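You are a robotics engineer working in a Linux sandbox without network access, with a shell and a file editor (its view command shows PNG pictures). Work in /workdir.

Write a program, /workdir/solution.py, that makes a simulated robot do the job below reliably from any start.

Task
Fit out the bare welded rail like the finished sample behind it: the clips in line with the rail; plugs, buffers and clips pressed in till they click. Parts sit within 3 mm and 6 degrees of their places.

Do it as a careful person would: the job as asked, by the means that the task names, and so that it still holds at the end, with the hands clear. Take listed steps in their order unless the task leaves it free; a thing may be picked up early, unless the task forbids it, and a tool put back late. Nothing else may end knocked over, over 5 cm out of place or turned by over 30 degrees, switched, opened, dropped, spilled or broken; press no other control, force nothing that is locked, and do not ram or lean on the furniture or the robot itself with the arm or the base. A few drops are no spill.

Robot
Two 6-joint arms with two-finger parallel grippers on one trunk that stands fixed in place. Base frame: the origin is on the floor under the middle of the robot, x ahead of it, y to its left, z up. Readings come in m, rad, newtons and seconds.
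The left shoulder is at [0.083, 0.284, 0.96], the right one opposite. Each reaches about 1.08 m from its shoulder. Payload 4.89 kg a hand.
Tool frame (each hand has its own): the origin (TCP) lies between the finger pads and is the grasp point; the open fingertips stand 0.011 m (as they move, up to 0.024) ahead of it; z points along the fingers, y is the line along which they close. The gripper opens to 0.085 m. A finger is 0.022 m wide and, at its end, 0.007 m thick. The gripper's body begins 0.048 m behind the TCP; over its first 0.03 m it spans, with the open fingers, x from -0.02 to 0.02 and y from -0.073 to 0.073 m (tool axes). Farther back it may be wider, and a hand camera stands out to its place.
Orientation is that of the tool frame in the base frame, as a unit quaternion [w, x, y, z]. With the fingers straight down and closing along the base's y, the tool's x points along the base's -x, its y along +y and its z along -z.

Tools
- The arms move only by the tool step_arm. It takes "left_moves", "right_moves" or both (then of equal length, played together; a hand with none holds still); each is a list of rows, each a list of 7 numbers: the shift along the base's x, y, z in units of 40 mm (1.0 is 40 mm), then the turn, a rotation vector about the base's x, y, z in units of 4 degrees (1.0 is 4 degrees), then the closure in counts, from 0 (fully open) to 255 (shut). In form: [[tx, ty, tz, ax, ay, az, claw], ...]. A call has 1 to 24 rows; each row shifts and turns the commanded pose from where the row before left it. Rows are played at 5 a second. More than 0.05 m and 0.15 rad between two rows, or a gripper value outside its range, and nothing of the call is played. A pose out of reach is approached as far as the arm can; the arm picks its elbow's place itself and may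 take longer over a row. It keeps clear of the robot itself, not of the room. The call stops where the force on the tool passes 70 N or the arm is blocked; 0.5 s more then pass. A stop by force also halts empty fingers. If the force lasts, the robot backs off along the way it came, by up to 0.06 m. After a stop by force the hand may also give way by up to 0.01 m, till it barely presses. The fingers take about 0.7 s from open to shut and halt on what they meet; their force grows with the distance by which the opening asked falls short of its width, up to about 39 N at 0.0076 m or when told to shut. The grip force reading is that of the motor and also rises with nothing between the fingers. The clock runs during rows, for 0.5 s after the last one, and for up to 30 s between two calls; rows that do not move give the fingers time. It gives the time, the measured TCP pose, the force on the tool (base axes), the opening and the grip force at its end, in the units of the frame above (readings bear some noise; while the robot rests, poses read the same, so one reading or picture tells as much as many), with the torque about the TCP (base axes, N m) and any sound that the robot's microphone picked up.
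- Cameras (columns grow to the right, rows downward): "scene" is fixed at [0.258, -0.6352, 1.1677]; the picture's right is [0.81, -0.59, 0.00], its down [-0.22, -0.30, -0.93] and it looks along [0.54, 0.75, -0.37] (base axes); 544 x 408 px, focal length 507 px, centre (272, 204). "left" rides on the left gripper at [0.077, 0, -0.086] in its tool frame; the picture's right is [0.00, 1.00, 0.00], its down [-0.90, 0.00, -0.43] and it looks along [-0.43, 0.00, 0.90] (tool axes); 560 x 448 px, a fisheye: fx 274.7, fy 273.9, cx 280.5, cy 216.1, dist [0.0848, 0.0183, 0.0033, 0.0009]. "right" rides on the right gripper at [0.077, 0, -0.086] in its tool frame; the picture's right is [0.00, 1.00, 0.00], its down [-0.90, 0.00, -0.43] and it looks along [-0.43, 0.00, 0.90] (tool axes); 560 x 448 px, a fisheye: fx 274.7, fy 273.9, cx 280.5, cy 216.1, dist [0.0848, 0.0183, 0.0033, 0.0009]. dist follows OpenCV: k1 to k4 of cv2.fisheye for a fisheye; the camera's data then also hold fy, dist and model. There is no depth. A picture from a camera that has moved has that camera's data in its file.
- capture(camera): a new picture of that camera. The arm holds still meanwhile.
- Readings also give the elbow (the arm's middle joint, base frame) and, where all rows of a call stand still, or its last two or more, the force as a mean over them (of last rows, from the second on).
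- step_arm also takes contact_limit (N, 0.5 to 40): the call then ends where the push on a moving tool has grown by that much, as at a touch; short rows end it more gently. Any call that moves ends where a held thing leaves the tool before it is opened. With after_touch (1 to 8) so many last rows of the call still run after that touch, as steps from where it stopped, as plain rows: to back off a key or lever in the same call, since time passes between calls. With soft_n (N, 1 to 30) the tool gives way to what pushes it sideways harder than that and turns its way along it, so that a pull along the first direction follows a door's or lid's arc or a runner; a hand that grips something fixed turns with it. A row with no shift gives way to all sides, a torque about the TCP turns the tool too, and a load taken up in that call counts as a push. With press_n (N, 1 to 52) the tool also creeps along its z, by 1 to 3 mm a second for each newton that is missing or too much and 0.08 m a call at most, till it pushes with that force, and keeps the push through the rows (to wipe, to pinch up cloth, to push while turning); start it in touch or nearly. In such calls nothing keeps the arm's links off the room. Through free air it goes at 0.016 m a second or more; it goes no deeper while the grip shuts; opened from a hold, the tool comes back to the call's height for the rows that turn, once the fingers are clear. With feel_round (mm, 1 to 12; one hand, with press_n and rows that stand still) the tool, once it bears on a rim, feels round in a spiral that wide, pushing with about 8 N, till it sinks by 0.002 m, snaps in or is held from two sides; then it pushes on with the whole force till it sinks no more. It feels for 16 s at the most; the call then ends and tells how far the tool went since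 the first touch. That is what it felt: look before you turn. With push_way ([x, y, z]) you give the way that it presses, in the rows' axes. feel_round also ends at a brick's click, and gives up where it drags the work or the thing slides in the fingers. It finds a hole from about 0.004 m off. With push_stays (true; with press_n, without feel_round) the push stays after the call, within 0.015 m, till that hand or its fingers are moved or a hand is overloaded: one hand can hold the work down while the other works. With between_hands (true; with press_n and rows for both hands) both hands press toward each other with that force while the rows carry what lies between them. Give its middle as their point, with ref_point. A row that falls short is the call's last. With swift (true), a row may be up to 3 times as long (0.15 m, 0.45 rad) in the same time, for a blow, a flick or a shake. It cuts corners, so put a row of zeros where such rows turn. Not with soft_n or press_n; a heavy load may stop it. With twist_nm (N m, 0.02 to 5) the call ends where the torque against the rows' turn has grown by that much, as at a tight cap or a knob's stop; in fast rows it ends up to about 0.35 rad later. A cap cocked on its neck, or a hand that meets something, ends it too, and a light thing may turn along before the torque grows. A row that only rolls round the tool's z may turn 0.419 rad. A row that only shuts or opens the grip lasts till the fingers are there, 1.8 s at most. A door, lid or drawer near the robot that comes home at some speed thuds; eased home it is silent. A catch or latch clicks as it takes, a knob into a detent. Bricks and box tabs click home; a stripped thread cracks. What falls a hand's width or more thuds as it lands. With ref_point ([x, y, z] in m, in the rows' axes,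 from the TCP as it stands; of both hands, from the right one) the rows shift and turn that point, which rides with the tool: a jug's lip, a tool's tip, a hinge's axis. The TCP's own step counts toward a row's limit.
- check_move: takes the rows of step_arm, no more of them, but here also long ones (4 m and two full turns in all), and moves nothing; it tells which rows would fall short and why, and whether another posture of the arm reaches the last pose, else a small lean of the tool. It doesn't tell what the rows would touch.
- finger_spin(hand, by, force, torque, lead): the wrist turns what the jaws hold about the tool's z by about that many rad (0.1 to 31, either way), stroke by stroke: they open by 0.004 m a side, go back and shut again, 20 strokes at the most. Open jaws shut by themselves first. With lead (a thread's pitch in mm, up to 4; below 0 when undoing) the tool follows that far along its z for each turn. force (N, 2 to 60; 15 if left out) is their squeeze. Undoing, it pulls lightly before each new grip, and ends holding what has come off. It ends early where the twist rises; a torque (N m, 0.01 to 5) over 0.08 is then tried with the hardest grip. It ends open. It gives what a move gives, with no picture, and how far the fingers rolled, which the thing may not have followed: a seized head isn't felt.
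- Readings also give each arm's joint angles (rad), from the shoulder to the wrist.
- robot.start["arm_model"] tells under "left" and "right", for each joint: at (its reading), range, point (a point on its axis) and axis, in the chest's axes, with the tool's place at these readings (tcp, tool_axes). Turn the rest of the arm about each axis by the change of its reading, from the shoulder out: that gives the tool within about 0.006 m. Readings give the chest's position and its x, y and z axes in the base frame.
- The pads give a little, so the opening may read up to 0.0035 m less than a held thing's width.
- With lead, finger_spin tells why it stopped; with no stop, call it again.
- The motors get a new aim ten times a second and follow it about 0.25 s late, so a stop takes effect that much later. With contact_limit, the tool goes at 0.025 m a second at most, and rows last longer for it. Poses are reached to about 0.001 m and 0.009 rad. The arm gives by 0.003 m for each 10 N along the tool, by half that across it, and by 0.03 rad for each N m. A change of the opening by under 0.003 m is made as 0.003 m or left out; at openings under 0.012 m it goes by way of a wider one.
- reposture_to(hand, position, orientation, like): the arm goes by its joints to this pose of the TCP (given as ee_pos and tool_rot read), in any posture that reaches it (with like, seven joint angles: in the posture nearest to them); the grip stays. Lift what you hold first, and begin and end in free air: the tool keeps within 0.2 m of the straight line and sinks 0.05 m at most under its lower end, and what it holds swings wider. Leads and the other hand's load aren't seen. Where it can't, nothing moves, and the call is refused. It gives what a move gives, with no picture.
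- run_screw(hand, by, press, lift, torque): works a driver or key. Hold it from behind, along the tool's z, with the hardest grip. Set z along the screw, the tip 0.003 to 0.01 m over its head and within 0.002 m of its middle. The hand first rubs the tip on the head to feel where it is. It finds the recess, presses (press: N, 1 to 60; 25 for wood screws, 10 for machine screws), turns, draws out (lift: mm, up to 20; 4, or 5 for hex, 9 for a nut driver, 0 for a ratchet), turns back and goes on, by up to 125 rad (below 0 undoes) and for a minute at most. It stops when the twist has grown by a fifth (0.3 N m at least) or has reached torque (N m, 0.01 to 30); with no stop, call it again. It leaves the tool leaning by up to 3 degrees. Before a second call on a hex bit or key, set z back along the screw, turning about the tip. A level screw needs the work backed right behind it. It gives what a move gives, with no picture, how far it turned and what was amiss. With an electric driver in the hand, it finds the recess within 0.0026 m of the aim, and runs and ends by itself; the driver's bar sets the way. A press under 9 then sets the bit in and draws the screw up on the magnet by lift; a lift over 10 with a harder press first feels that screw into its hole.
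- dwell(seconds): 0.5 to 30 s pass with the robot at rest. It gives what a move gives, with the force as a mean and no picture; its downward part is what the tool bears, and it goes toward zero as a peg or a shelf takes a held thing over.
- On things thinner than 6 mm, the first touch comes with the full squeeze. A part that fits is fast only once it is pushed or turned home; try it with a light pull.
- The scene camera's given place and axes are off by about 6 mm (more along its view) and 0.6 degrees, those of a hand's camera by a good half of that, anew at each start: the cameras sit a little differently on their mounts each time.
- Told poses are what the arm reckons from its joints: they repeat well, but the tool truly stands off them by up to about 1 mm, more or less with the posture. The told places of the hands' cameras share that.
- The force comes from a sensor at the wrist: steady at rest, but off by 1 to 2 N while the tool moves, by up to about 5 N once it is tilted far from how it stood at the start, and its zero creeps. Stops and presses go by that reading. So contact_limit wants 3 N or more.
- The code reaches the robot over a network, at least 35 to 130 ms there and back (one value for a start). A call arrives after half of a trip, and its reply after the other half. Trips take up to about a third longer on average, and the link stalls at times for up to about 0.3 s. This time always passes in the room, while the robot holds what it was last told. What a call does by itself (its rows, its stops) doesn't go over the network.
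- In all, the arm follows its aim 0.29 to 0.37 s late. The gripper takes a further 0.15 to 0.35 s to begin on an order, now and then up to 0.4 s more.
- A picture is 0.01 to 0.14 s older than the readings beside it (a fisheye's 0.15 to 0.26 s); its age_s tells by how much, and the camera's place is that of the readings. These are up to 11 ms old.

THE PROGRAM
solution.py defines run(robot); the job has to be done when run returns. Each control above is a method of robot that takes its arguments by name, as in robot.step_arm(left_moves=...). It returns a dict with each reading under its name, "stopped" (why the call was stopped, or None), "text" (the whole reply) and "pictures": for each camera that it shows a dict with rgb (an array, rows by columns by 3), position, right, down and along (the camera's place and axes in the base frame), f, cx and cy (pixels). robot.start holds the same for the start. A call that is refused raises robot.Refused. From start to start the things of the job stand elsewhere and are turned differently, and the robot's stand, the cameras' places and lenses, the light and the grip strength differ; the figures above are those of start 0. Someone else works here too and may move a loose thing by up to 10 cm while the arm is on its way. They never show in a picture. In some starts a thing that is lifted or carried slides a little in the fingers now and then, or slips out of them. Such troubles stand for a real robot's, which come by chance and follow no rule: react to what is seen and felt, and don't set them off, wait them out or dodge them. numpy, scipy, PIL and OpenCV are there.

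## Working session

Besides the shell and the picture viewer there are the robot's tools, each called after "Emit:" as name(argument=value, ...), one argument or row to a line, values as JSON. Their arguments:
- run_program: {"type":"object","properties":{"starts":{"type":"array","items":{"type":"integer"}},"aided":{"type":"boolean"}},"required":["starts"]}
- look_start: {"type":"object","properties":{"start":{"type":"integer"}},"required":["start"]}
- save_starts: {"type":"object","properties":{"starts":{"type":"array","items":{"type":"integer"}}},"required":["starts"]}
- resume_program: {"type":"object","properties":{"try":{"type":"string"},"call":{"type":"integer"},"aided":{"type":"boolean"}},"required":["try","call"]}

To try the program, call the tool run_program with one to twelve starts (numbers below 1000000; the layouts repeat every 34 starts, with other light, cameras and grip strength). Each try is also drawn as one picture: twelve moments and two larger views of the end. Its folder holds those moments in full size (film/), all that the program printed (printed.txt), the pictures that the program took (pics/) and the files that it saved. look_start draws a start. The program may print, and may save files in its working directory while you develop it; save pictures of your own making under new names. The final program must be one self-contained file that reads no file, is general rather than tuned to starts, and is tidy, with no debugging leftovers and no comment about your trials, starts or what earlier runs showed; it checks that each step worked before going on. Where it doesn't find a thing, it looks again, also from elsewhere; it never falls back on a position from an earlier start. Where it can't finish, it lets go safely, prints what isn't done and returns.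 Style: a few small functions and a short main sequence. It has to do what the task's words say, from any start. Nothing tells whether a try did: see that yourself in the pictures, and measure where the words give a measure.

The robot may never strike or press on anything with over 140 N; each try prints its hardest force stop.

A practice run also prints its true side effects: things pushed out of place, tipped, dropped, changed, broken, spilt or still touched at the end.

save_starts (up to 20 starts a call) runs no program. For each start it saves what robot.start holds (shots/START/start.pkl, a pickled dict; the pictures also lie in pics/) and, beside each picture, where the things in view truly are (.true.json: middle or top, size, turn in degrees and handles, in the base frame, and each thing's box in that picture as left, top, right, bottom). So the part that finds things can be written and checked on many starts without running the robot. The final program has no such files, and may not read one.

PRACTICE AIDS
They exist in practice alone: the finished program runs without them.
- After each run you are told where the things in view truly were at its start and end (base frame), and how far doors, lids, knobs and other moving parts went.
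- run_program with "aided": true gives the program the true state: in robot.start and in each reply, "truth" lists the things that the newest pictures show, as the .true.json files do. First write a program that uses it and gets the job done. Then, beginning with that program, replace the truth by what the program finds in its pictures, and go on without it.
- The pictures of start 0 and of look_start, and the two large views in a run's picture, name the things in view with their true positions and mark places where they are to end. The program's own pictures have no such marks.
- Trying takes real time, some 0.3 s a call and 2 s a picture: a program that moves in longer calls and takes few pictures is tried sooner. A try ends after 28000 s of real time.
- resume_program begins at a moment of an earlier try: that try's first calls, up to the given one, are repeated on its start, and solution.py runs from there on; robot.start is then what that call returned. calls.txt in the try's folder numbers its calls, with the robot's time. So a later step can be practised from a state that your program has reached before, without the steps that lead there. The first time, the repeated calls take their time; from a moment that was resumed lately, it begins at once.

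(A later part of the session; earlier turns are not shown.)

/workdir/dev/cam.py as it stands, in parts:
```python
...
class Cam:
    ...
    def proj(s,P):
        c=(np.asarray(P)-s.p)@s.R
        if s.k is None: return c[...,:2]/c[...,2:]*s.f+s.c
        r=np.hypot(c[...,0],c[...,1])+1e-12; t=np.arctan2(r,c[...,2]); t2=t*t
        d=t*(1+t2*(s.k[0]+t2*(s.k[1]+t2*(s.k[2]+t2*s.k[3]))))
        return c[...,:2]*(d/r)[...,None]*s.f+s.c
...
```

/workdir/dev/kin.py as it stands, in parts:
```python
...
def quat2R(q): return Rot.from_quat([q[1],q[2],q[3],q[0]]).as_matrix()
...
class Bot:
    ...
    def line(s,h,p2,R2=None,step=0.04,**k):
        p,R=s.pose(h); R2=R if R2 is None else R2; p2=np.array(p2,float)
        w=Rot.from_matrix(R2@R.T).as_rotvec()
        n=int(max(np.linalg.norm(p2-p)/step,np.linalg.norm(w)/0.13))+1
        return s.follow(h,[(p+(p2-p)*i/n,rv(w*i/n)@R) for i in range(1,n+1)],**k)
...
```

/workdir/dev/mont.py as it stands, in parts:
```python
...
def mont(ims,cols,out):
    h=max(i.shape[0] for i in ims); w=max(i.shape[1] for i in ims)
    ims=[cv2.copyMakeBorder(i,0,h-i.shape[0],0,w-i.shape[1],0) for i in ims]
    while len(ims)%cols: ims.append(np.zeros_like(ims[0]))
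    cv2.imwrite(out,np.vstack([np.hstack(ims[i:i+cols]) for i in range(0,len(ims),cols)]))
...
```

View /workdir/v/a.png

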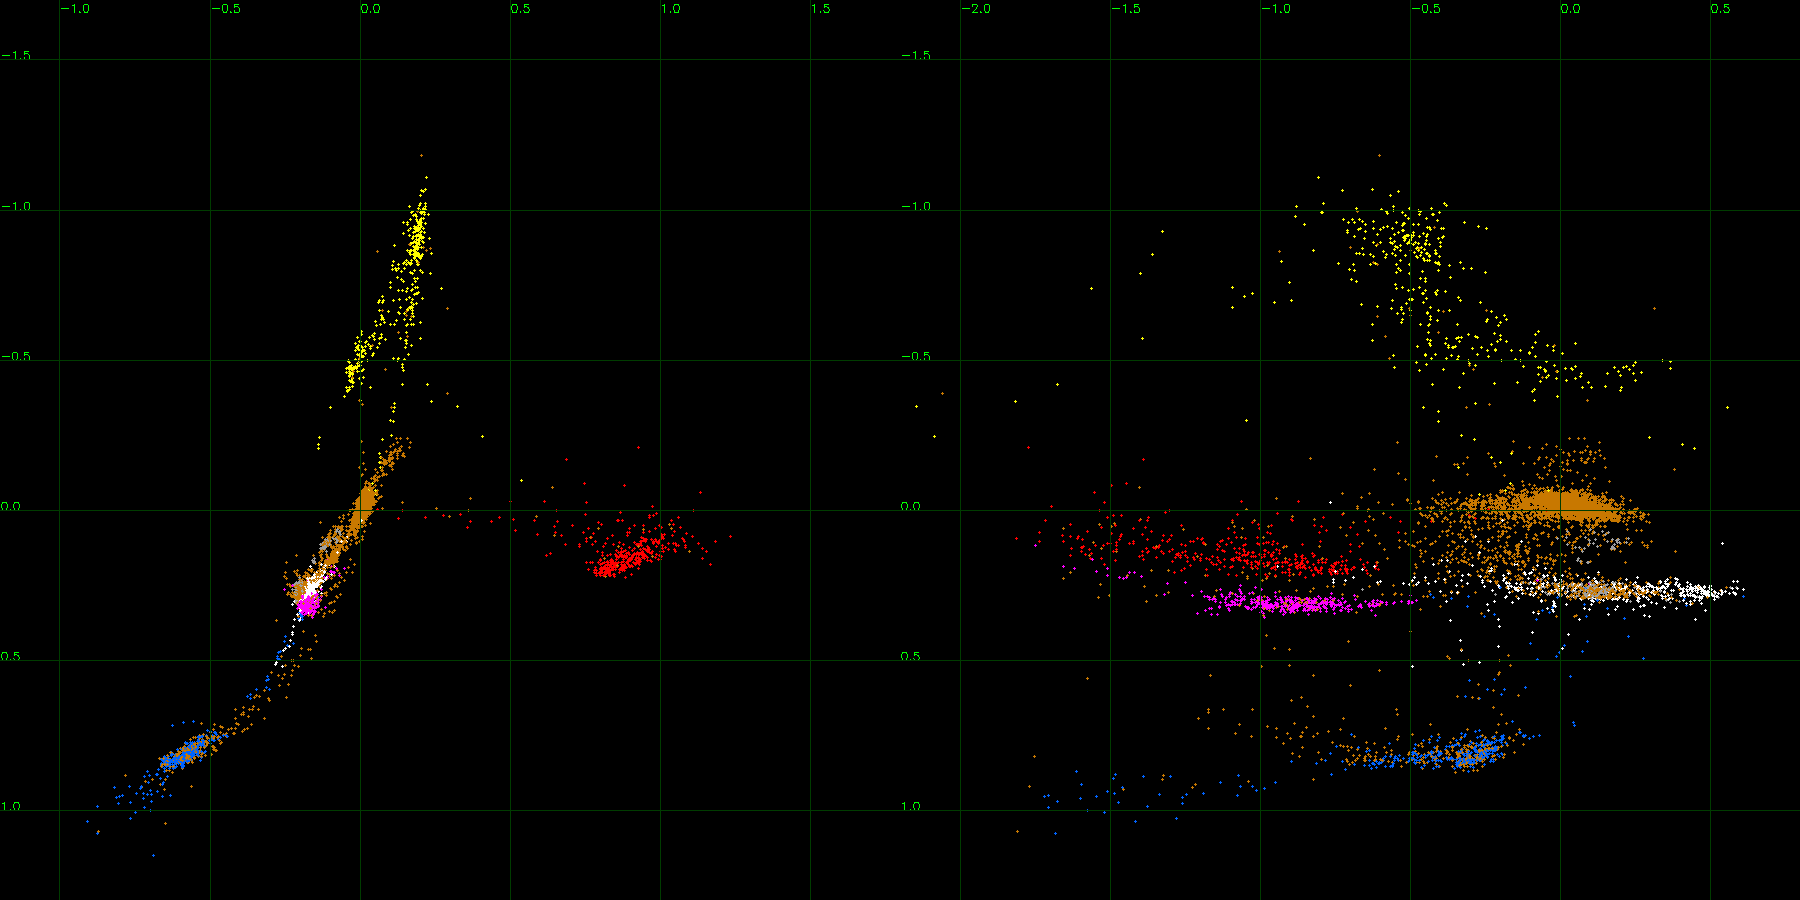

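```bash
cd /workdir; ls; ls dev runs; cat dev/kin.py; cat dev/cam.py; cat dev/data.py; cat dev/mont.py
```

```text
dev
pics
runs
shots
solution.py
start0
tr.py
v
dev:
cam.py
corr5L.npy
data.py
e1.py
e2.py
e3.py
e4.py
kin.py
m1.py
mont.py

runs:
002_start5
004_start5
005_start5
006_start5
007_start5
008_start11
008_start14
008_start17
008_start29
008_start30
008_start31
008_start5
008_start8
import pickle, time
import numpy as np, cv2
from scipy.spatial.transform import Rotation as Rot
UP=np.array([0,0,1.])
def unit(v):
    v=np.asarray(v,float); return v/np.linalg.norm(v)
def quat2R(q): return Rot.from_quat([q[1],q[2],q[3],q[0]]).as_matrix()
def R2quat(R):
    q=Rot.from_matrix(R).as_quat(); return [float(q[3]),float(q[0]),float(q[1]),float(q[2])]
def rv(v): return Rot.from_rotvec(v).as_matrix()
def hd(a): return np.array([np.cos(a),np.sin(a),0.])
def tool(az,tilt):
    """az: heading away from camera side; tilt>0: fingers lean toward the heading (camera low)"""
    h=hd(az); z=h*np.sin(tilt)-UP*np.cos(tilt); y=np.cross(UP,h)
    return np.column_stack([np.cross(y,z),y,z])
SG={'left':1,'right':-1}
L1,L2,OFF,D5,D6=0.425,0.392,0.134,0.1,0.2421
def ik(hand,p,R):
    s=SG[hand]; w=p-D6*R[:,2]-np.array([0.06,0.42*s,0.96])
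    d=np.hypot(w[0],w[1]); a=np.arctan2(w[1],w[0])+s*np.arcsin(OFF/d)
    er=hd(a); el=np.cross(UP,er); u=unit(np.cross(R[:,2],el))
    phi=np.arctan2(u[2],u@er); r=w@er-D5*np.cos(phi); h=w[2]-D5*np.sin(phi)
    c=(r*r+h*h-L1*L1-L2*L2)/(2*L1*L2)
    if abs(c)>1: return None
    q4=np.arccos(c); q2=np.arctan2(r,h)-np.arctan2(L2*np.sin(q4),L1+L2*c)
    q6=np.pi/2+s*np.arcsin(R[:,2]@el)
    q7=-s*np.arctan2(np.cross(-u,R[:,0])@R[:,2],-u@R[:,0])
    return np.array([-s*a,q2,0,q4,q2+q4+phi,q6,q7])
def fk(hand,q):
    s=SG[hand]; er=hd(-s*q[0]); el=np.cross(UP,er)
    b=np.array([0.06,0.42*s,0.96])
    e=b+L1*(er*np.sin(q[1])+UP*np.cos(q[1])); w1=e+L2*(er*np.sin(q[1]+q[3])+UP*np.cos(q[1]+q[3]))
    phi=q[4]-q[1]-q[3]; u=er*np.cos(phi)+UP*np.sin(phi); dl=s*(q[5]-np.pi/2)
    z=np.cross(el,u)*np.cos(dl)+el*np.sin(dl)
    x=rv(-s*q[6]*z)@(-u)
    return w1-s*OFF*el+D5*u+D6*z, np.column_stack([x,np.cross(z,x),z])
class Bot:
    def __init__(s,robot):
        s.r=robot; s.last=robot.start; s.claw={'left':0,'right':0}; s.log=[]; s.n=0
        for h in s.claw:
            w=robot.start[h+'_grip_width']
            if w<0.08: s.claw[h]=255
    def pose(s,h): return np.array(s.last[h+'_ee_pos']),quat2R(s.last[h+'_tool_rot'])
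    def q(s,h): return np.array(s.last[h+'_joint angles'])
    def call(s,name,**k):
        s.last=getattr(s.r,name)(**k); return s.last
    def follow(s,h,poses,**k):
        p,R=s.pose(h); rows=[]
        for p2,R2 in poses:
            rows.append([*((p2-p)/0.04),*np.degrees(Rot.from_matrix(R2@R.T).as_rotvec())/4,s.claw[h]]); p,R=p2,R2
        for i in range(0,len(rows),24):
            s.call('step_arm',**{h+'_moves':[[float(x) for x in r] for r in rows[i:i+24]]},**k)
            if s.last['stopped']: print('STOPPED',s.last['stopped']); break
        return s.last
    def line(s,h,p2,R2=None,step=0.04,**k):
        p,R=s.pose(h); R2=R if R2 is None else R2; p2=np.array(p2,float)
        w=Rot.from_matrix(R2@R.T).as_rotvec()
        n=int(max(np.linalg.norm(p2-p)/step,np.linalg.norm(w)/0.13))+1
        return s.follow(h,[(p+(p2-p)*i/n,rv(w*i/n)@R) for i in range(1,n+1)],**k)
    def go(s,h,p2,R2,rest=0):
        p2=np.array(p2,float); q2=ik(h,p2,R2); assert q2 is not None,('unreachable',p2)
        assert abs(q2[6])<3.04,('q7',q2)
        p,R=s.pose(h); q=ik(h,p,R)
        for n in range(1,99):
            ps=[fk(h,q+(q2-q)*i/n) for i in range(n+1)]
            if all(np.linalg.norm(a[0]-b[0])<0.045 and Rot.from_matrix(a[1]@b[1].T).magnitude()<0.14 for a,b in zip(ps,ps[1:])): break
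        return s.follow(h,ps[1:]+[ps[-1]]*rest)
    def grip(s,h,c,n=1):
        s.claw[h]=c; return s.call('step_arm',**{h+'_moves':[[0,0,0,0,0,0,c]]*n})
    def shot(s,cam,tag=''):
        r=s.r.capture(camera=cam)
        s.log.append(dict(cam=cam,tag=tag,pic=r['pictures'][cam],truth=r.get('truth'),read={k:v for k,v in s.last.items() if k not in('pictures',)}))
        return r['pictures'][cam]
    def save(s): pickle.dump(s.log,open('log.pkl','wb'))
    def say(s,h,tag=''):
        r=s.last; print(tag,'t',r['time'],'p',r[h+'_ee_pos'],'f',r[h+'_force'],'w',r[h+'_grip_width'],r[h+'_grip_force'],'stop',r['stopped'])
def things(r,name): return [t for t in r['truth'] if t['name']==name]
def tipz(w): return 0.011+np.sqrt(0.0575**2-(w/2-0.0057)**2)-0.044
def cnt(w): return float(np.clip((0.0852-w)*3000,0,255))
def padpt(R,w,d):
    """tool-frame point on the pad, d above its lowest corner, mid of the pad's span there"""
    up=R.T@UP; s=-np.sign(up[0]) if abs(up[0])>1e-6 else 1; th=np.arccos(np.clip(-up[2],-1,1))
    a=np.array([s*0.011,0,tipz(w)-d/np.cos(th)])
    t=min(0.022,d/max(np.sin(th),1e-6))
    b=np.array([s*(0.011-t),0,tipz(w)-(d-t*np.sin(th))/np.cos(th)])
    return (a+b)/2
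def extra(r): return [l for l in r['text'].split('\n') if not l.startswith(('left_','right_','chest','time','left j','right j'))]
def tr(b,name):
    b.shot('scene'); return [t for t in b.log[-1]['truth'] if t['name']==name]
def near(ts,p): return min(ts,key=lambda t:np.linalg.norm(np.array(t['centre'][:2])-p[:2]))
import numpy as np, cv2, pickle
from kin import *
class Cam:
    def __init__(s,pic,corr=None):
        s.rgb=pic['rgb']; s.p=np.array(pic['position'],float)
        s.R=np.column_stack([pic['right'],pic['down'],pic['along']])
        u,_,v=np.linalg.svd(s.R); s.R=u@v
        if corr is not None:
            s.p=s.p+s.R@corr[:3]; s.R=s.R@rv(corr[3:])
        s.f=np.array([pic['f'],pic.get('fy',pic['f'])]); s.c=np.array([pic['cx'],pic['cy']]); s.k=pic.get('dist')
    def proj(s,P):
        c=(np.asarray(P)-s.p)@s.R
        if s.k is None: return c[...,:2]/c[...,2:]*s.f+s.c
        r=np.hypot(c[...,0],c[...,1])+1e-12; t=np.arctan2(r,c[...,2]); t2=t*t
        d=t*(1+t2*(s.k[0]+t2*(s.k[1]+t2*(s.k[2]+t2*s.k[3]))))
        return c[...,:2]*(d/r)[...,None]*s.f+s.c
    def ray(s,uv):
        m=(np.asarray(uv,float)-s.c)/s.f; d=np.hypot(m[...,0],m[...,1])+1e-12
        if s.k is None: t=np.arctan(d)
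        else:
            t=d.copy()
            for _ in range(12):
                t2=t*t; t=d/(1+t2*(s.k[0]+t2*(s.k[1]+t2*(s.k[2]+t2*s.k[3]))))*.7+.3*t
        return np.concatenate([m*(np.sin(t)/d)[...,None],np.cos(t)[...,None]],-1)@s.R.T
    def onz(s,uv,z):
        r=s.ray(uv); return s.p+r*((z-s.p[2])/r[...,2:])
    def rect(s,o,ex,ey,xr,yr,res,grid=0.01):
        X,Y=np.meshgrid(np.arange(xr[0],xr[1],res),np.arange(yr[0],yr[1],res))
        uv=s.proj(np.array(o)+X[...,None]*np.array(ex)+Y[...,None]*np.array(ey)).astype(np.float32)
        im=cv2.remap(s.rgb,uv[...,0],uv[...,1],cv2.INTER_CUBIC)[:,:,::-1].copy()
        if grid:
            ov=im.copy()
            for x in np.arange(np.ceil(xr[0]/grid-1e-6)*grid,xr[1],grid):
                c=int(round((x-xr[0])/res)); cv2.line(ov,(c,0),(c,9999),(255,255,0),1); cv2.putText(im,f'{x*1000:.0f}',(c+1,10),0,0.35,(0,255,255),1)
            for y in np.arange(np.ceil(yr[0]/grid-1e-6)*grid,yr[1],grid):
                c=int(round((y-yr[0])/res)); cv2.line(ov,(0,c),(9999,c),(255,255,0),1); cv2.putText(im,f'{y*1000:.0f}',(0,c-1),0,0.35,(0,255,255),1)
            im=cv2.addWeighted(im,.75,ov,.25,0)
        return im
import pickle,json,glob
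def starts():
    for s in range(34):
        d=pickle.load(open(f'/workdir/shots/{s}/start.pkl','rb')); T={}
        for c in ['scene','left','right']:
            for t in json.load(open(f'/workdir/shots/{s}/pics/000_{c}.true.json'))['things']: T[(t['name'],tuple(t['centre']))]=t
        yield s,d,list(T.values())
def log(s,run='008'): return pickle.load(open(f'/workdir/runs/{run}_start{s}/log.pkl','rb'))
import pickle,sys,cv2,numpy as np
def mont(ims,cols,out):
    h=max(i.shape[0] for i in ims); w=max(i.shape[1] for i in ims)
    ims=[cv2.copyMakeBorder(i,0,h-i.shape[0],0,w-i.shape[1],0) for i in ims]
    while len(ims)%cols: ims.append(np.zeros_like(ims[0]))
    cv2.imwrite(out,np.vstack([np.hstack(ims[i:i+cols]) for i in range(0,len(ims),cols)]))
if __name__=='__main__':
    L=pickle.load(open(sys.argv[1]+'/log.pkl','rb'))
    idx=eval(sys.argv[2]); cols=int(sys.argv[3]); crop=eval(sys.argv[4]) if len(sys.argv)>4 else None
    ims=[]
    for i in idx:
        if i>=len(L): break
        im=L[i]['pic']['rgb'][:,:,::-1].copy()
        if crop:
            x0,y0,x1,y1,k=crop; im=cv2.resize(im[y0:y1,x0:x1],None,fx=k,fy=k,interpolation=cv2.INTER_CUBIC)
        cv2.putText(im,f"{i} {L[i]['tag']}",(5,20),0,0.6,(0,255,255),2); ims.append(im)
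    mont(ims,cols,'/workdir/v/a.png')
```

```bash
cd /workdir; cat dev/e4.py; cat dev/m1.py; cat tr.py; python3 tr.py 0
```

```text
def pick(b,h,P,R,w,d,name):
    g=padpt(R,w,d); b.claw[h]=cnt(w+0.02)
    p=np.array(P)-R@g
    b.go(h,p+0.06*UP,R,1); b.shot(h,'pre')
    t=near([t for t in b.log[-1]['truth'] if t['name']==name],P)
    if np.linalg.norm(np.array(t['centre'][:2])-P[:2])>0.015: b.line(h,p+0.12*UP); return None
    b.line(h,p,step=0.015); b.say(h,'down')
    b.grip(h,255); b.say(h,'grip'); b.shot(h,'grip')
    b.line(h,p+0.12*UP); b.shot(h,'held'); return g
def rep(b,h,p,tag):
    r=b.last; print('  ',tag,r['time'],((np.array(r[h+'_ee_pos'])-p)*1000).round(1),r[h+'_force'],r[h+'_grip_width'],r['stopped'] and 'stop',r.get('heard'))
def rows(b,h,n,d=(0,0,0),**k): return b.call('step_arm',**{h+'_moves':[[*[float(x)/0.04 for x in d],0,0,0,b.claw[h]]]*n},**k)
def railnow(b): return [(t['centre'],t['yaw']) for t in b.last['truth'] if t['name']=='welded rail']
def tol(b):
    rail=np.array([0.8868,0.0548,0.78]); ax=hd(-np.pi/2); h='right'; g=None
    b.claw[h]=cnt(.06); b.go(h,[.77,-.146,.9],tool(0,0))
    t0=[.774,-.146]
    while g is None:
        t=near(tr(b,'tube plug'),t0); t0=t['centre']; R=tool(np.radians((t['yaw']+45)%90-45),0.5)
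        g=pick(b,h,np.array([*t['centre'][:2],0.760]),R,0.04,0.003,'tube plug')
    R=tool(0,0.5); p=rail+0.17*ax+UP*(0.06+0.004)-R@g
    b.go(h,p+0.05*UP,R)
    for o in [(2,0),(-2,0),(0,2),(0,-2),(1.3,0),(-1.3,0),(0,1.3),(0,-1.3),(.7,0),(-.7,0),(0,.7),(0,-.7)]:
        o=np.array([*o,0])/1000
        b.line(h,p+o+0.019*UP,step=0.01); b.line(h,p+o+0.019*UP); rep(b,h,p,f'at {o}')
        if abs(o).max()>.0015: b.shot(h,'above')
        b.line(h,p+o+0.007*UP,step=0.003,contact_limit=7); rep(b,h,p,'   touch')
        rows(b,h,1,(0,0,max(0,p[2]+0.019-b.pose(h)[0][2])))
    b.line(h,p+0.019*UP); b.shot(h,'above'); print(railnow(b))
    b.line(h,p,step=0.003,contact_limit=7); rep(b,h,p,'in')
    for i in range(6):
        rows(b,h,2,(0,0,-0.003)); rep(b,h,p,'push')
        if b.last.get('heard'): break
    rows(b,h,1,(0,0,0.006*(i+1)-0.002)); rep(b,h,p,'ease')
    b.grip(h,cnt(0.06)); b.line(h,p+0.08*UP); b.shot(h,'after'); print(tr(b,'tube plug'),railnow(b))
def tol2(b):
    t=near(things(b.last,'welded rail'),[0,0]); rail=np.array([*t['centre'][:2],0.78]); ax=hd(np.radians(t['yaw'])); h='left'; g=None
    t0=[.775,.221]
    while g is None:
        t=near(tr(b,'rubber buffer'),t0); t0=t['centre']; a=np.radians(t['yaw']); R=tool(a,0)
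        g=pick(b,h,np.array(t['centre'])+hd(a)*0.004,R,0.022,0.009,'rubber buffer')
    R=tool(a+np.radians(150),0); P=np.array([.78,.3,.7515]); b.go(h,P-R@g+0.05*UP,R); b.line(h,P-R@g,step=0.012); b.grip(h,cnt(.035)); b.line(h,P-R@g+0.1*UP); b.shot(h,'put')
    g=None; t0=P
    while g is None:
        t=near(tr(b,'rubber buffer'),t0); print(t); t0=t['centre']; a=np.radians(t['yaw']); R=tool(a,-np.pi/4)
        g=pick(b,h,np.array(t['centre'])+hd(a)*0.009,R,0.022,0.009,'rubber buffer')
    R=tool(0,np.pi/4); p=rail-0.022*ax+UP*0.0115-R@g
    b.go(h,p+0.1*UP,R)
    for o in [(3,0),(-3,0),(0,2.5),(0,-2.5),(2,0),(-2,0),(0,1.5),(0,-1.5),(1,0),(-1,0)]:
        o=np.array([*o,0])/1000
        b.line(h,p+o+0.014*UP,step=0.02); b.line(h,p+o+0.014*UP); rep(b,h,p,f'at {o}')
        if abs(o).max()>.0022: b.shot(h,'above')
        b.line(h,p+o+0.005*UP,step=0.003,contact_limit=7); rep(b,h,p,'   touch')
        rows(b,h,1,(0,0,max(0,p[2]+0.014-b.pose(h)[0][2])))
    b.line(h,p+0.014*UP); b.shot(h,'above'); print(railnow(b))
    b.line(h,p,step=0.003,contact_limit=7); rep(b,h,p,'in'); b.shot(h,'in')
    b.grip(h,cnt(0.03)); rep(b,h,p,'open'); b.shot(h,'open'); print(tr(b,'rubber buffer'))
    b.line(h,p+0.003*UP+0.0085*UP+hd(0)*-0.006); b.grip(h,255); rep(b,h,p,'regrip'); b.shot(h,'regrip')
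    for i in range(6):
        rows(b,h,2,(0,0,-0.003)); rep(b,h,p,'push')
        if b.last.get('heard'): break
    rows(b,h,1,(0,0,0.006*(i+1)-0.002)); rep(b,h,p,'ease')
    b.grip(h,cnt(0.035)); b.line(h,p+0.08*UP); b.shot(h,'after'); print(tr(b,'rubber buffer'),railnow(b))
def collect(b):
    T=b.last['truth']; t=things(b.last,'welded rail')[0]; rail=np.array([*t['centre'][:2],0.78])
    for h in SG:
        s=SG[h]
        b.go(h,[0.68,0.22*s,1.03],tool(0,0.35),1); b.shot(h,'survey')
    for h in SG:
        s=SG[h]; o='left' if s<0 else 'right'
        b.go(o,[0.55,-0.45*s,1.08],tool(0,0))
        for d,tl,az in [(0.22,0.3,0),(0.14,0.7,0),(0.18,0.5,-0.6*s)]:
            R=tool(az,tl); look=R@np.array([-0.58,0,0.81])
            for extra_ in np.arange(0,.2,.02):
                p=rail+[0,0.04*s,0]-(d+extra_)*unit(R@np.array([-0.36,0,0.93]))-R@np.array([0.077,0,-0.086])
                p[2]=max(p[2],0.88)
                if ik(h,p,R) is not None and ik(h,p,R)[3]>0.35: b.go(h,p,R,1); b.shot(h,'rail'); break
        for t in T:
            if t['name'] in('welded rail','clip block','bush block') or t['centre'][1]*s<0: continue
            P=np.array(t['centre']); az=np.arctan2(P[1]-.42*s,P[0])+np.random.uniform(-.5,.5)
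            for tl in (np.random.uniform(0,.4),.5,.7):
                R=tool(az,tl); p=P-0.17*unit(R@np.array([-0.36,0,0.93]))-R@np.array([0.077,0,-0.086]); p[2]=max(p[2],0.88)
                if ik(h,p,R) is not None and ik(h,p,R)[3]>0.35: b.go(h,p,R,1); b.shot(h,t['name']); break
def run(robot):
    b=Bot(robot); x=robot.start['left_ee_pos']
    try:
        if abs(x[0]-0.5171)<.002 and abs(x[1]-0.2946)<.002: tol(b)
        elif abs(x[0]-0.6106)<.002 and abs(x[1]-0.2566)<.002: tol2(b)
        else:
            collect(b)
            if abs(x[0]-0.6818)<.002:
                h='right'; t=things(b.last,'welded rail')[0]; a=np.radians(t['yaw']); P=np.array([*t['centre'][:2],0.825])+0.17*hd(a)
                R=tool(a+np.pi,0.6); p=P-R@np.array([0,0,0.012]); b.claw[h]=cnt(0.07)
                if ik(h,p,R) is None: R=tool(a+np.pi/2,0.75); p=P-R@np.array([0,0,0.012])
                b.go(h,p+0.07*UP,R); b.line(h,p,step=0.02); b.grip(h,255); b.say(h,'grip')
                for i in range(4): rows(b,h,3,(-0.004,-0.008,0)); b.say(h,'drag'); print(b.last['right_ft_torque'])
                b.grip(h,cnt(0.07)); rows(b,h,2,(0,0,0.04)); b.shot(h,'dragged'); print(railnow(b))
    finally: b.save()
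from cam import *; from mont import mont
from scipy.optimize import least_squares
L=pickle.load(open('../runs/005_start5/log.pkl','rb'))
def blob(c,P,rad):
    res=0.0002; n=rad+0.006
    for it in range(2):
        g=c.rect(P,[1,0,0],[0,1,0],(-n-.004,n+.004),(-n-.004,n+.004),res,0).astype(float).mean(2)
        bg=np.median(g); m=(g<bg*0.62).astype(np.uint8)
        k,lab,st,ce=cv2.connectedComponentsWithStats(m)
        if k<2: return None
        j=1+np.argmax(st[1:,4]); mm=(lab==j).astype(np.uint8)
        hull=cv2.convexHull(cv2.findNonZero(mm)); M=cv2.moments(hull)
        if M['m00']==0: return None
        d=2*np.sqrt(M['m00']/np.pi)*res
        P=P+np.array([M['m10']/M['m00']*res-n-.004,M['m01']/M['m00']*res-n-.004,0])
    if abs(d-2*rad)>0.003: return None
    return c.proj(P),d
hx=[-0.11,-0.07,-0.03,0.01,0.05,0.09]
c=Cam(L[9]['pic'])
for uv in [(321,194),(279,194),(236,195),(195,196),(157,196),(122,197)]: print(c.onz(uv,0.78))
P0=[c.onz(uv,0.78) for uv in [(321,194),(279,194),(236,195),(195,196),(157,196),(122,197)]]
rad=[.0035,.008,.0035,.0035,.0035,.008]
a=np.radians(-108)
for k in (-.075,-.025,.075): P0.append(np.array([.72,.273,.758])+k*hd(a)); rad.append(.004)
obs=[]
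for i in [0,1,2,3,4,5,6,7,8,9,10,11,20]:
    c=Cam(L[i]['pic'])
    for j,P in enumerate(P0):
        uv=c.proj(P)
        if not(15<uv[0]<545 and 15<uv[1]<350): continue
        o=blob(c,P,rad[j])
        if o: obs.append((i,j,o[0],o[1]))
def res(x):
    out=[]
    for i,j,uv,d in obs:
        out+=list(Cam(L[i]['pic'],x[:6]).proj(x[6+3*j:9+3*j])-uv)
    return np.array(out+list(x[:3]/0.004*.3)+list(x[3:6]/0.006*.3))
r=least_squares(res,np.r_[np.zeros(6),np.ravel(P0)],loss='soft_l1',f_scale=.5,x_scale=1e-3)
print(r.x[:6].round(5)); print(r.x[6:].reshape(-1,3).round(4))
for (i,j,uv,d),e in zip(obs,r.fun[:-6].reshape(-1,2)): print(i,j,round(d*1000,1),e.round(2),end=' | ')
np.save('corr5L.npy',r.x[:6])
import json,glob,sys,pickle
def truth(s):
    out={}
    for c in ['scene','left','right']:
        d=json.load(open(f'shots/{s}/pics/000_{c}.true.json'))
        for t in d['things']:
            out[(t['name'],tuple(t['centre']))]=t
    return sorted(out.values(),key=lambda t:t['name'])
if __name__=='__main__':
    for s in map(int,sys.argv[1:]):
        d=pickle.load(open(f'shots/{s}/start.pkl','rb'))
        print('---',s, d['left_ee_pos'],d['right_ee_pos'],d['chest position'])
        for t in truth(s):
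            print('  ',t['name'],t['centre'],t['size'],t['yaw'],t['tilt'],t['foot_top_z'], {k:v for k,v in t.items() if k not in('name','centre','size','yaw','tilt','foot_top_z','box')} or '')
--- 0 [0.6486, 0.3831, 1.0994] [0.5763, -0.2104, 1.0851] [-0.0001, 0.0, 0.9601]
   bush block [0.75, -0.05, 0.761] [0.094, 0.044, 0.042] -90.0 0 [0.74, 0.782] 
   cable clip [0.786, 0.285, 0.763] [0.022, 0.018, 0.03] -66.0 0 [0.748, 0.778] 
   cable clip [0.806, 0.239, 0.763] [0.022, 0.018, 0.03] -66.0 0 [0.748, 0.778] 
   clip block [0.776, 0.308, 0.749] [0.194, 0.044, 0.018] -66.0 0 [0.74, 0.758] 
   collar bush [0.882, -0.151, 0.763] [0.025, 0.025, 0.046] -55.0 0 [0.74, 0.786] 
   collar bush [0.723, 0.162, 0.763] [0.025, 0.025, 0.046] -54.0 0 [0.74, 0.786] 
   rubber buffer [0.772, 0.039, 0.751] [0.022, 0.022, 0.027] -125.0 90 [0.74, 0.762] 
   rubber buffer [0.753, 0.116, 0.751] [0.022, 0.022, 0.027] 93.0 90 [0.74, 0.762] 
   tube plug [0.721, -0.323, 0.751] [0.04, 0.04, 0.023] -160.0 0 [0.74, 0.763] 
   tube plug [0.757, -0.192, 0.751] [0.04, 0.04, 0.023] 114.0 0 [0.74, 0.763] 
   welded rail [0.93, 0.092, 0.79] [0.4, 0.06, 0.1] 101.0 0 [0.74, 0.84] 
```

View /workdir/start0/pics/000_scene.png

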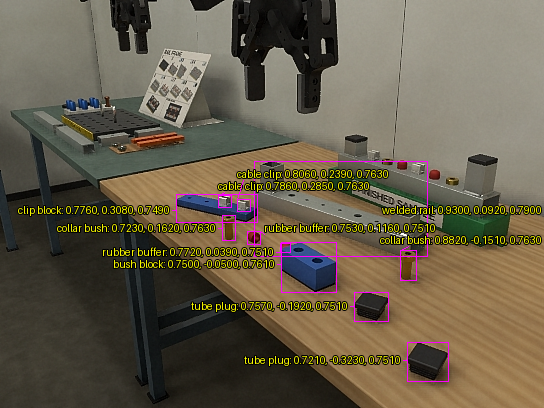

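```bash
cd /workdir; python3 dev/mont.py runs/008_start30 "range(0,9)" 3; python3 -c "
import pickle
L=pickle.load(open('runs/008_start30/log.pkl','rb'))
print([(i,l['cam'],l['tag']) for i,l in enumerate(L)])"
```

```text
[(0, 'left', 'survey'), (1, 'right', 'survey'), (2, 'left', 'rail'), (3, 'left', 'rail'), (4, 'left', 'rail'), (5, 'left', 'collar bush'), (6, 'left', 'collar bush'), (7, 'left', 'rubber buffer'), (8, 'left', 'cable clip'), (9, 'left', 'tube plug'), (10, 'left', 'rubber buffer'), (11, 'left', 'cable clip'), (12, 'right', 'rail'), (13, 'right', 'rail'), (14, 'right', 'rail'), (15, 'right', 'tube plug')]
```

View /workdir/v/a.png

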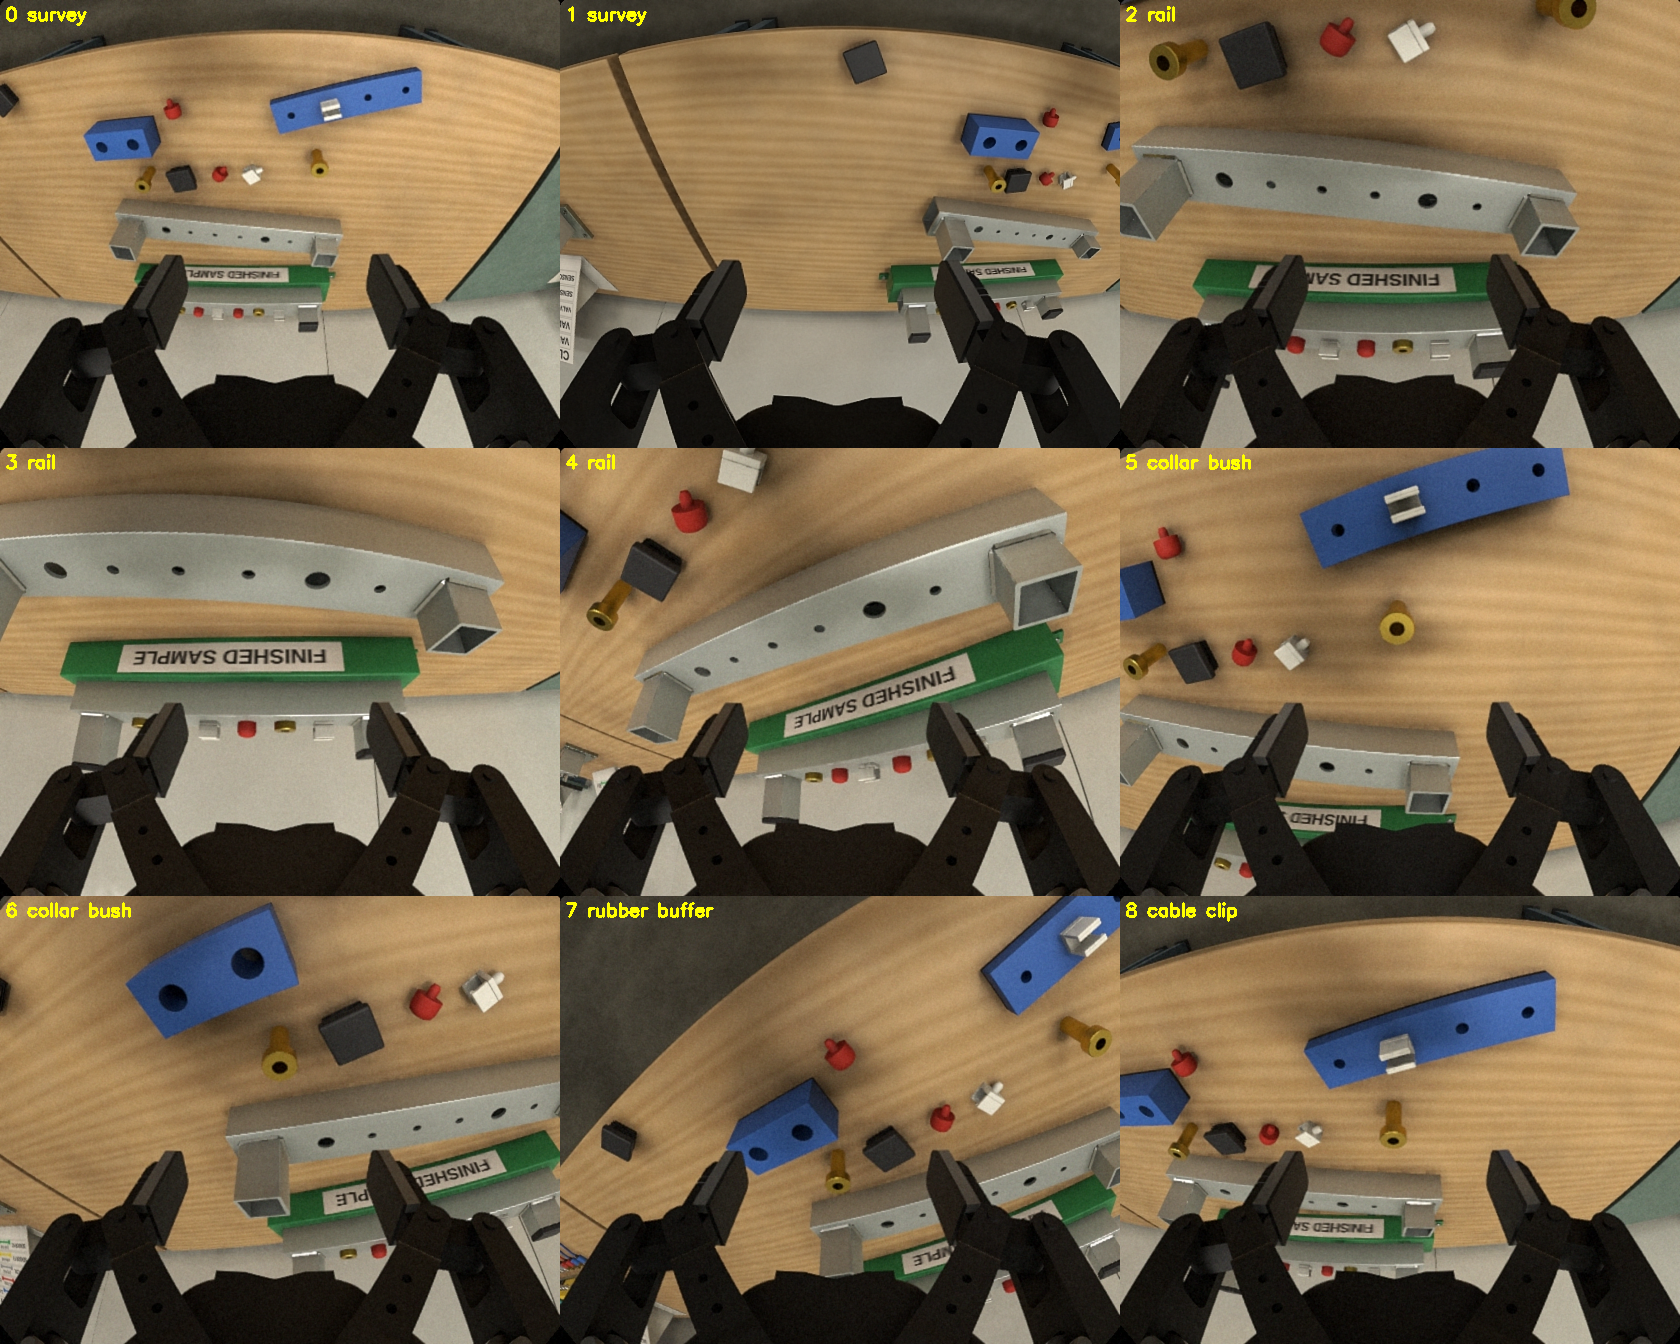

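```bash
cd /workdir/dev; cat > f1.py <<'E'
from cam import *; from mont import mont; import data
L=data.log(5,'005'); corr=np.load('corr5L.npy'); print(corr)
ims=[]
for i in [0,9]:
    l=L[i]; c=Cam(l['pic'],corr); r=l['read']; h=l['cam']
    p=np.array(r[h+'_ee_pos']); R=quat2R(r[h+'_tool_rot']); print(h,l['tag'],r[h+'_grip_width'])
    k=7
    for x0,sg in ((100,-1),(350,1)):
        y0=240
        im=cv2.resize((255*(l['pic']['rgb'][y0:y0+100,x0:x0+110,::-1]/255.)**0.6).astype(np.uint8),None,fx=k,fy=k,interpolation=cv2.INTER_CUBIC)
        B=np.array([[x,sg*y,z] for x in(-.011,.011) for y in(.0425,.0495) for z in(-.026,.011)])
        uv=(c.proj(p+B@R.T)-[x0,y0]+.5)*k-.5
        for a in range(8):
            for b in range(a):
                if bin(a^b).count('1')==1: cv2.line(im,tuple(uv[a].round().astype(int)),tuple(uv[b].round().astype(int)),(0,255,0),1)
        ims.append(im)
mont(ims,2,'../v/a.png')
E
python3 f1.py
```

```text
[ 0.00158538  0.00442153 -0.00541041 -0.00855718  0.0040366   0.00301944]
left over 0.0853
left rail 0.0853
```

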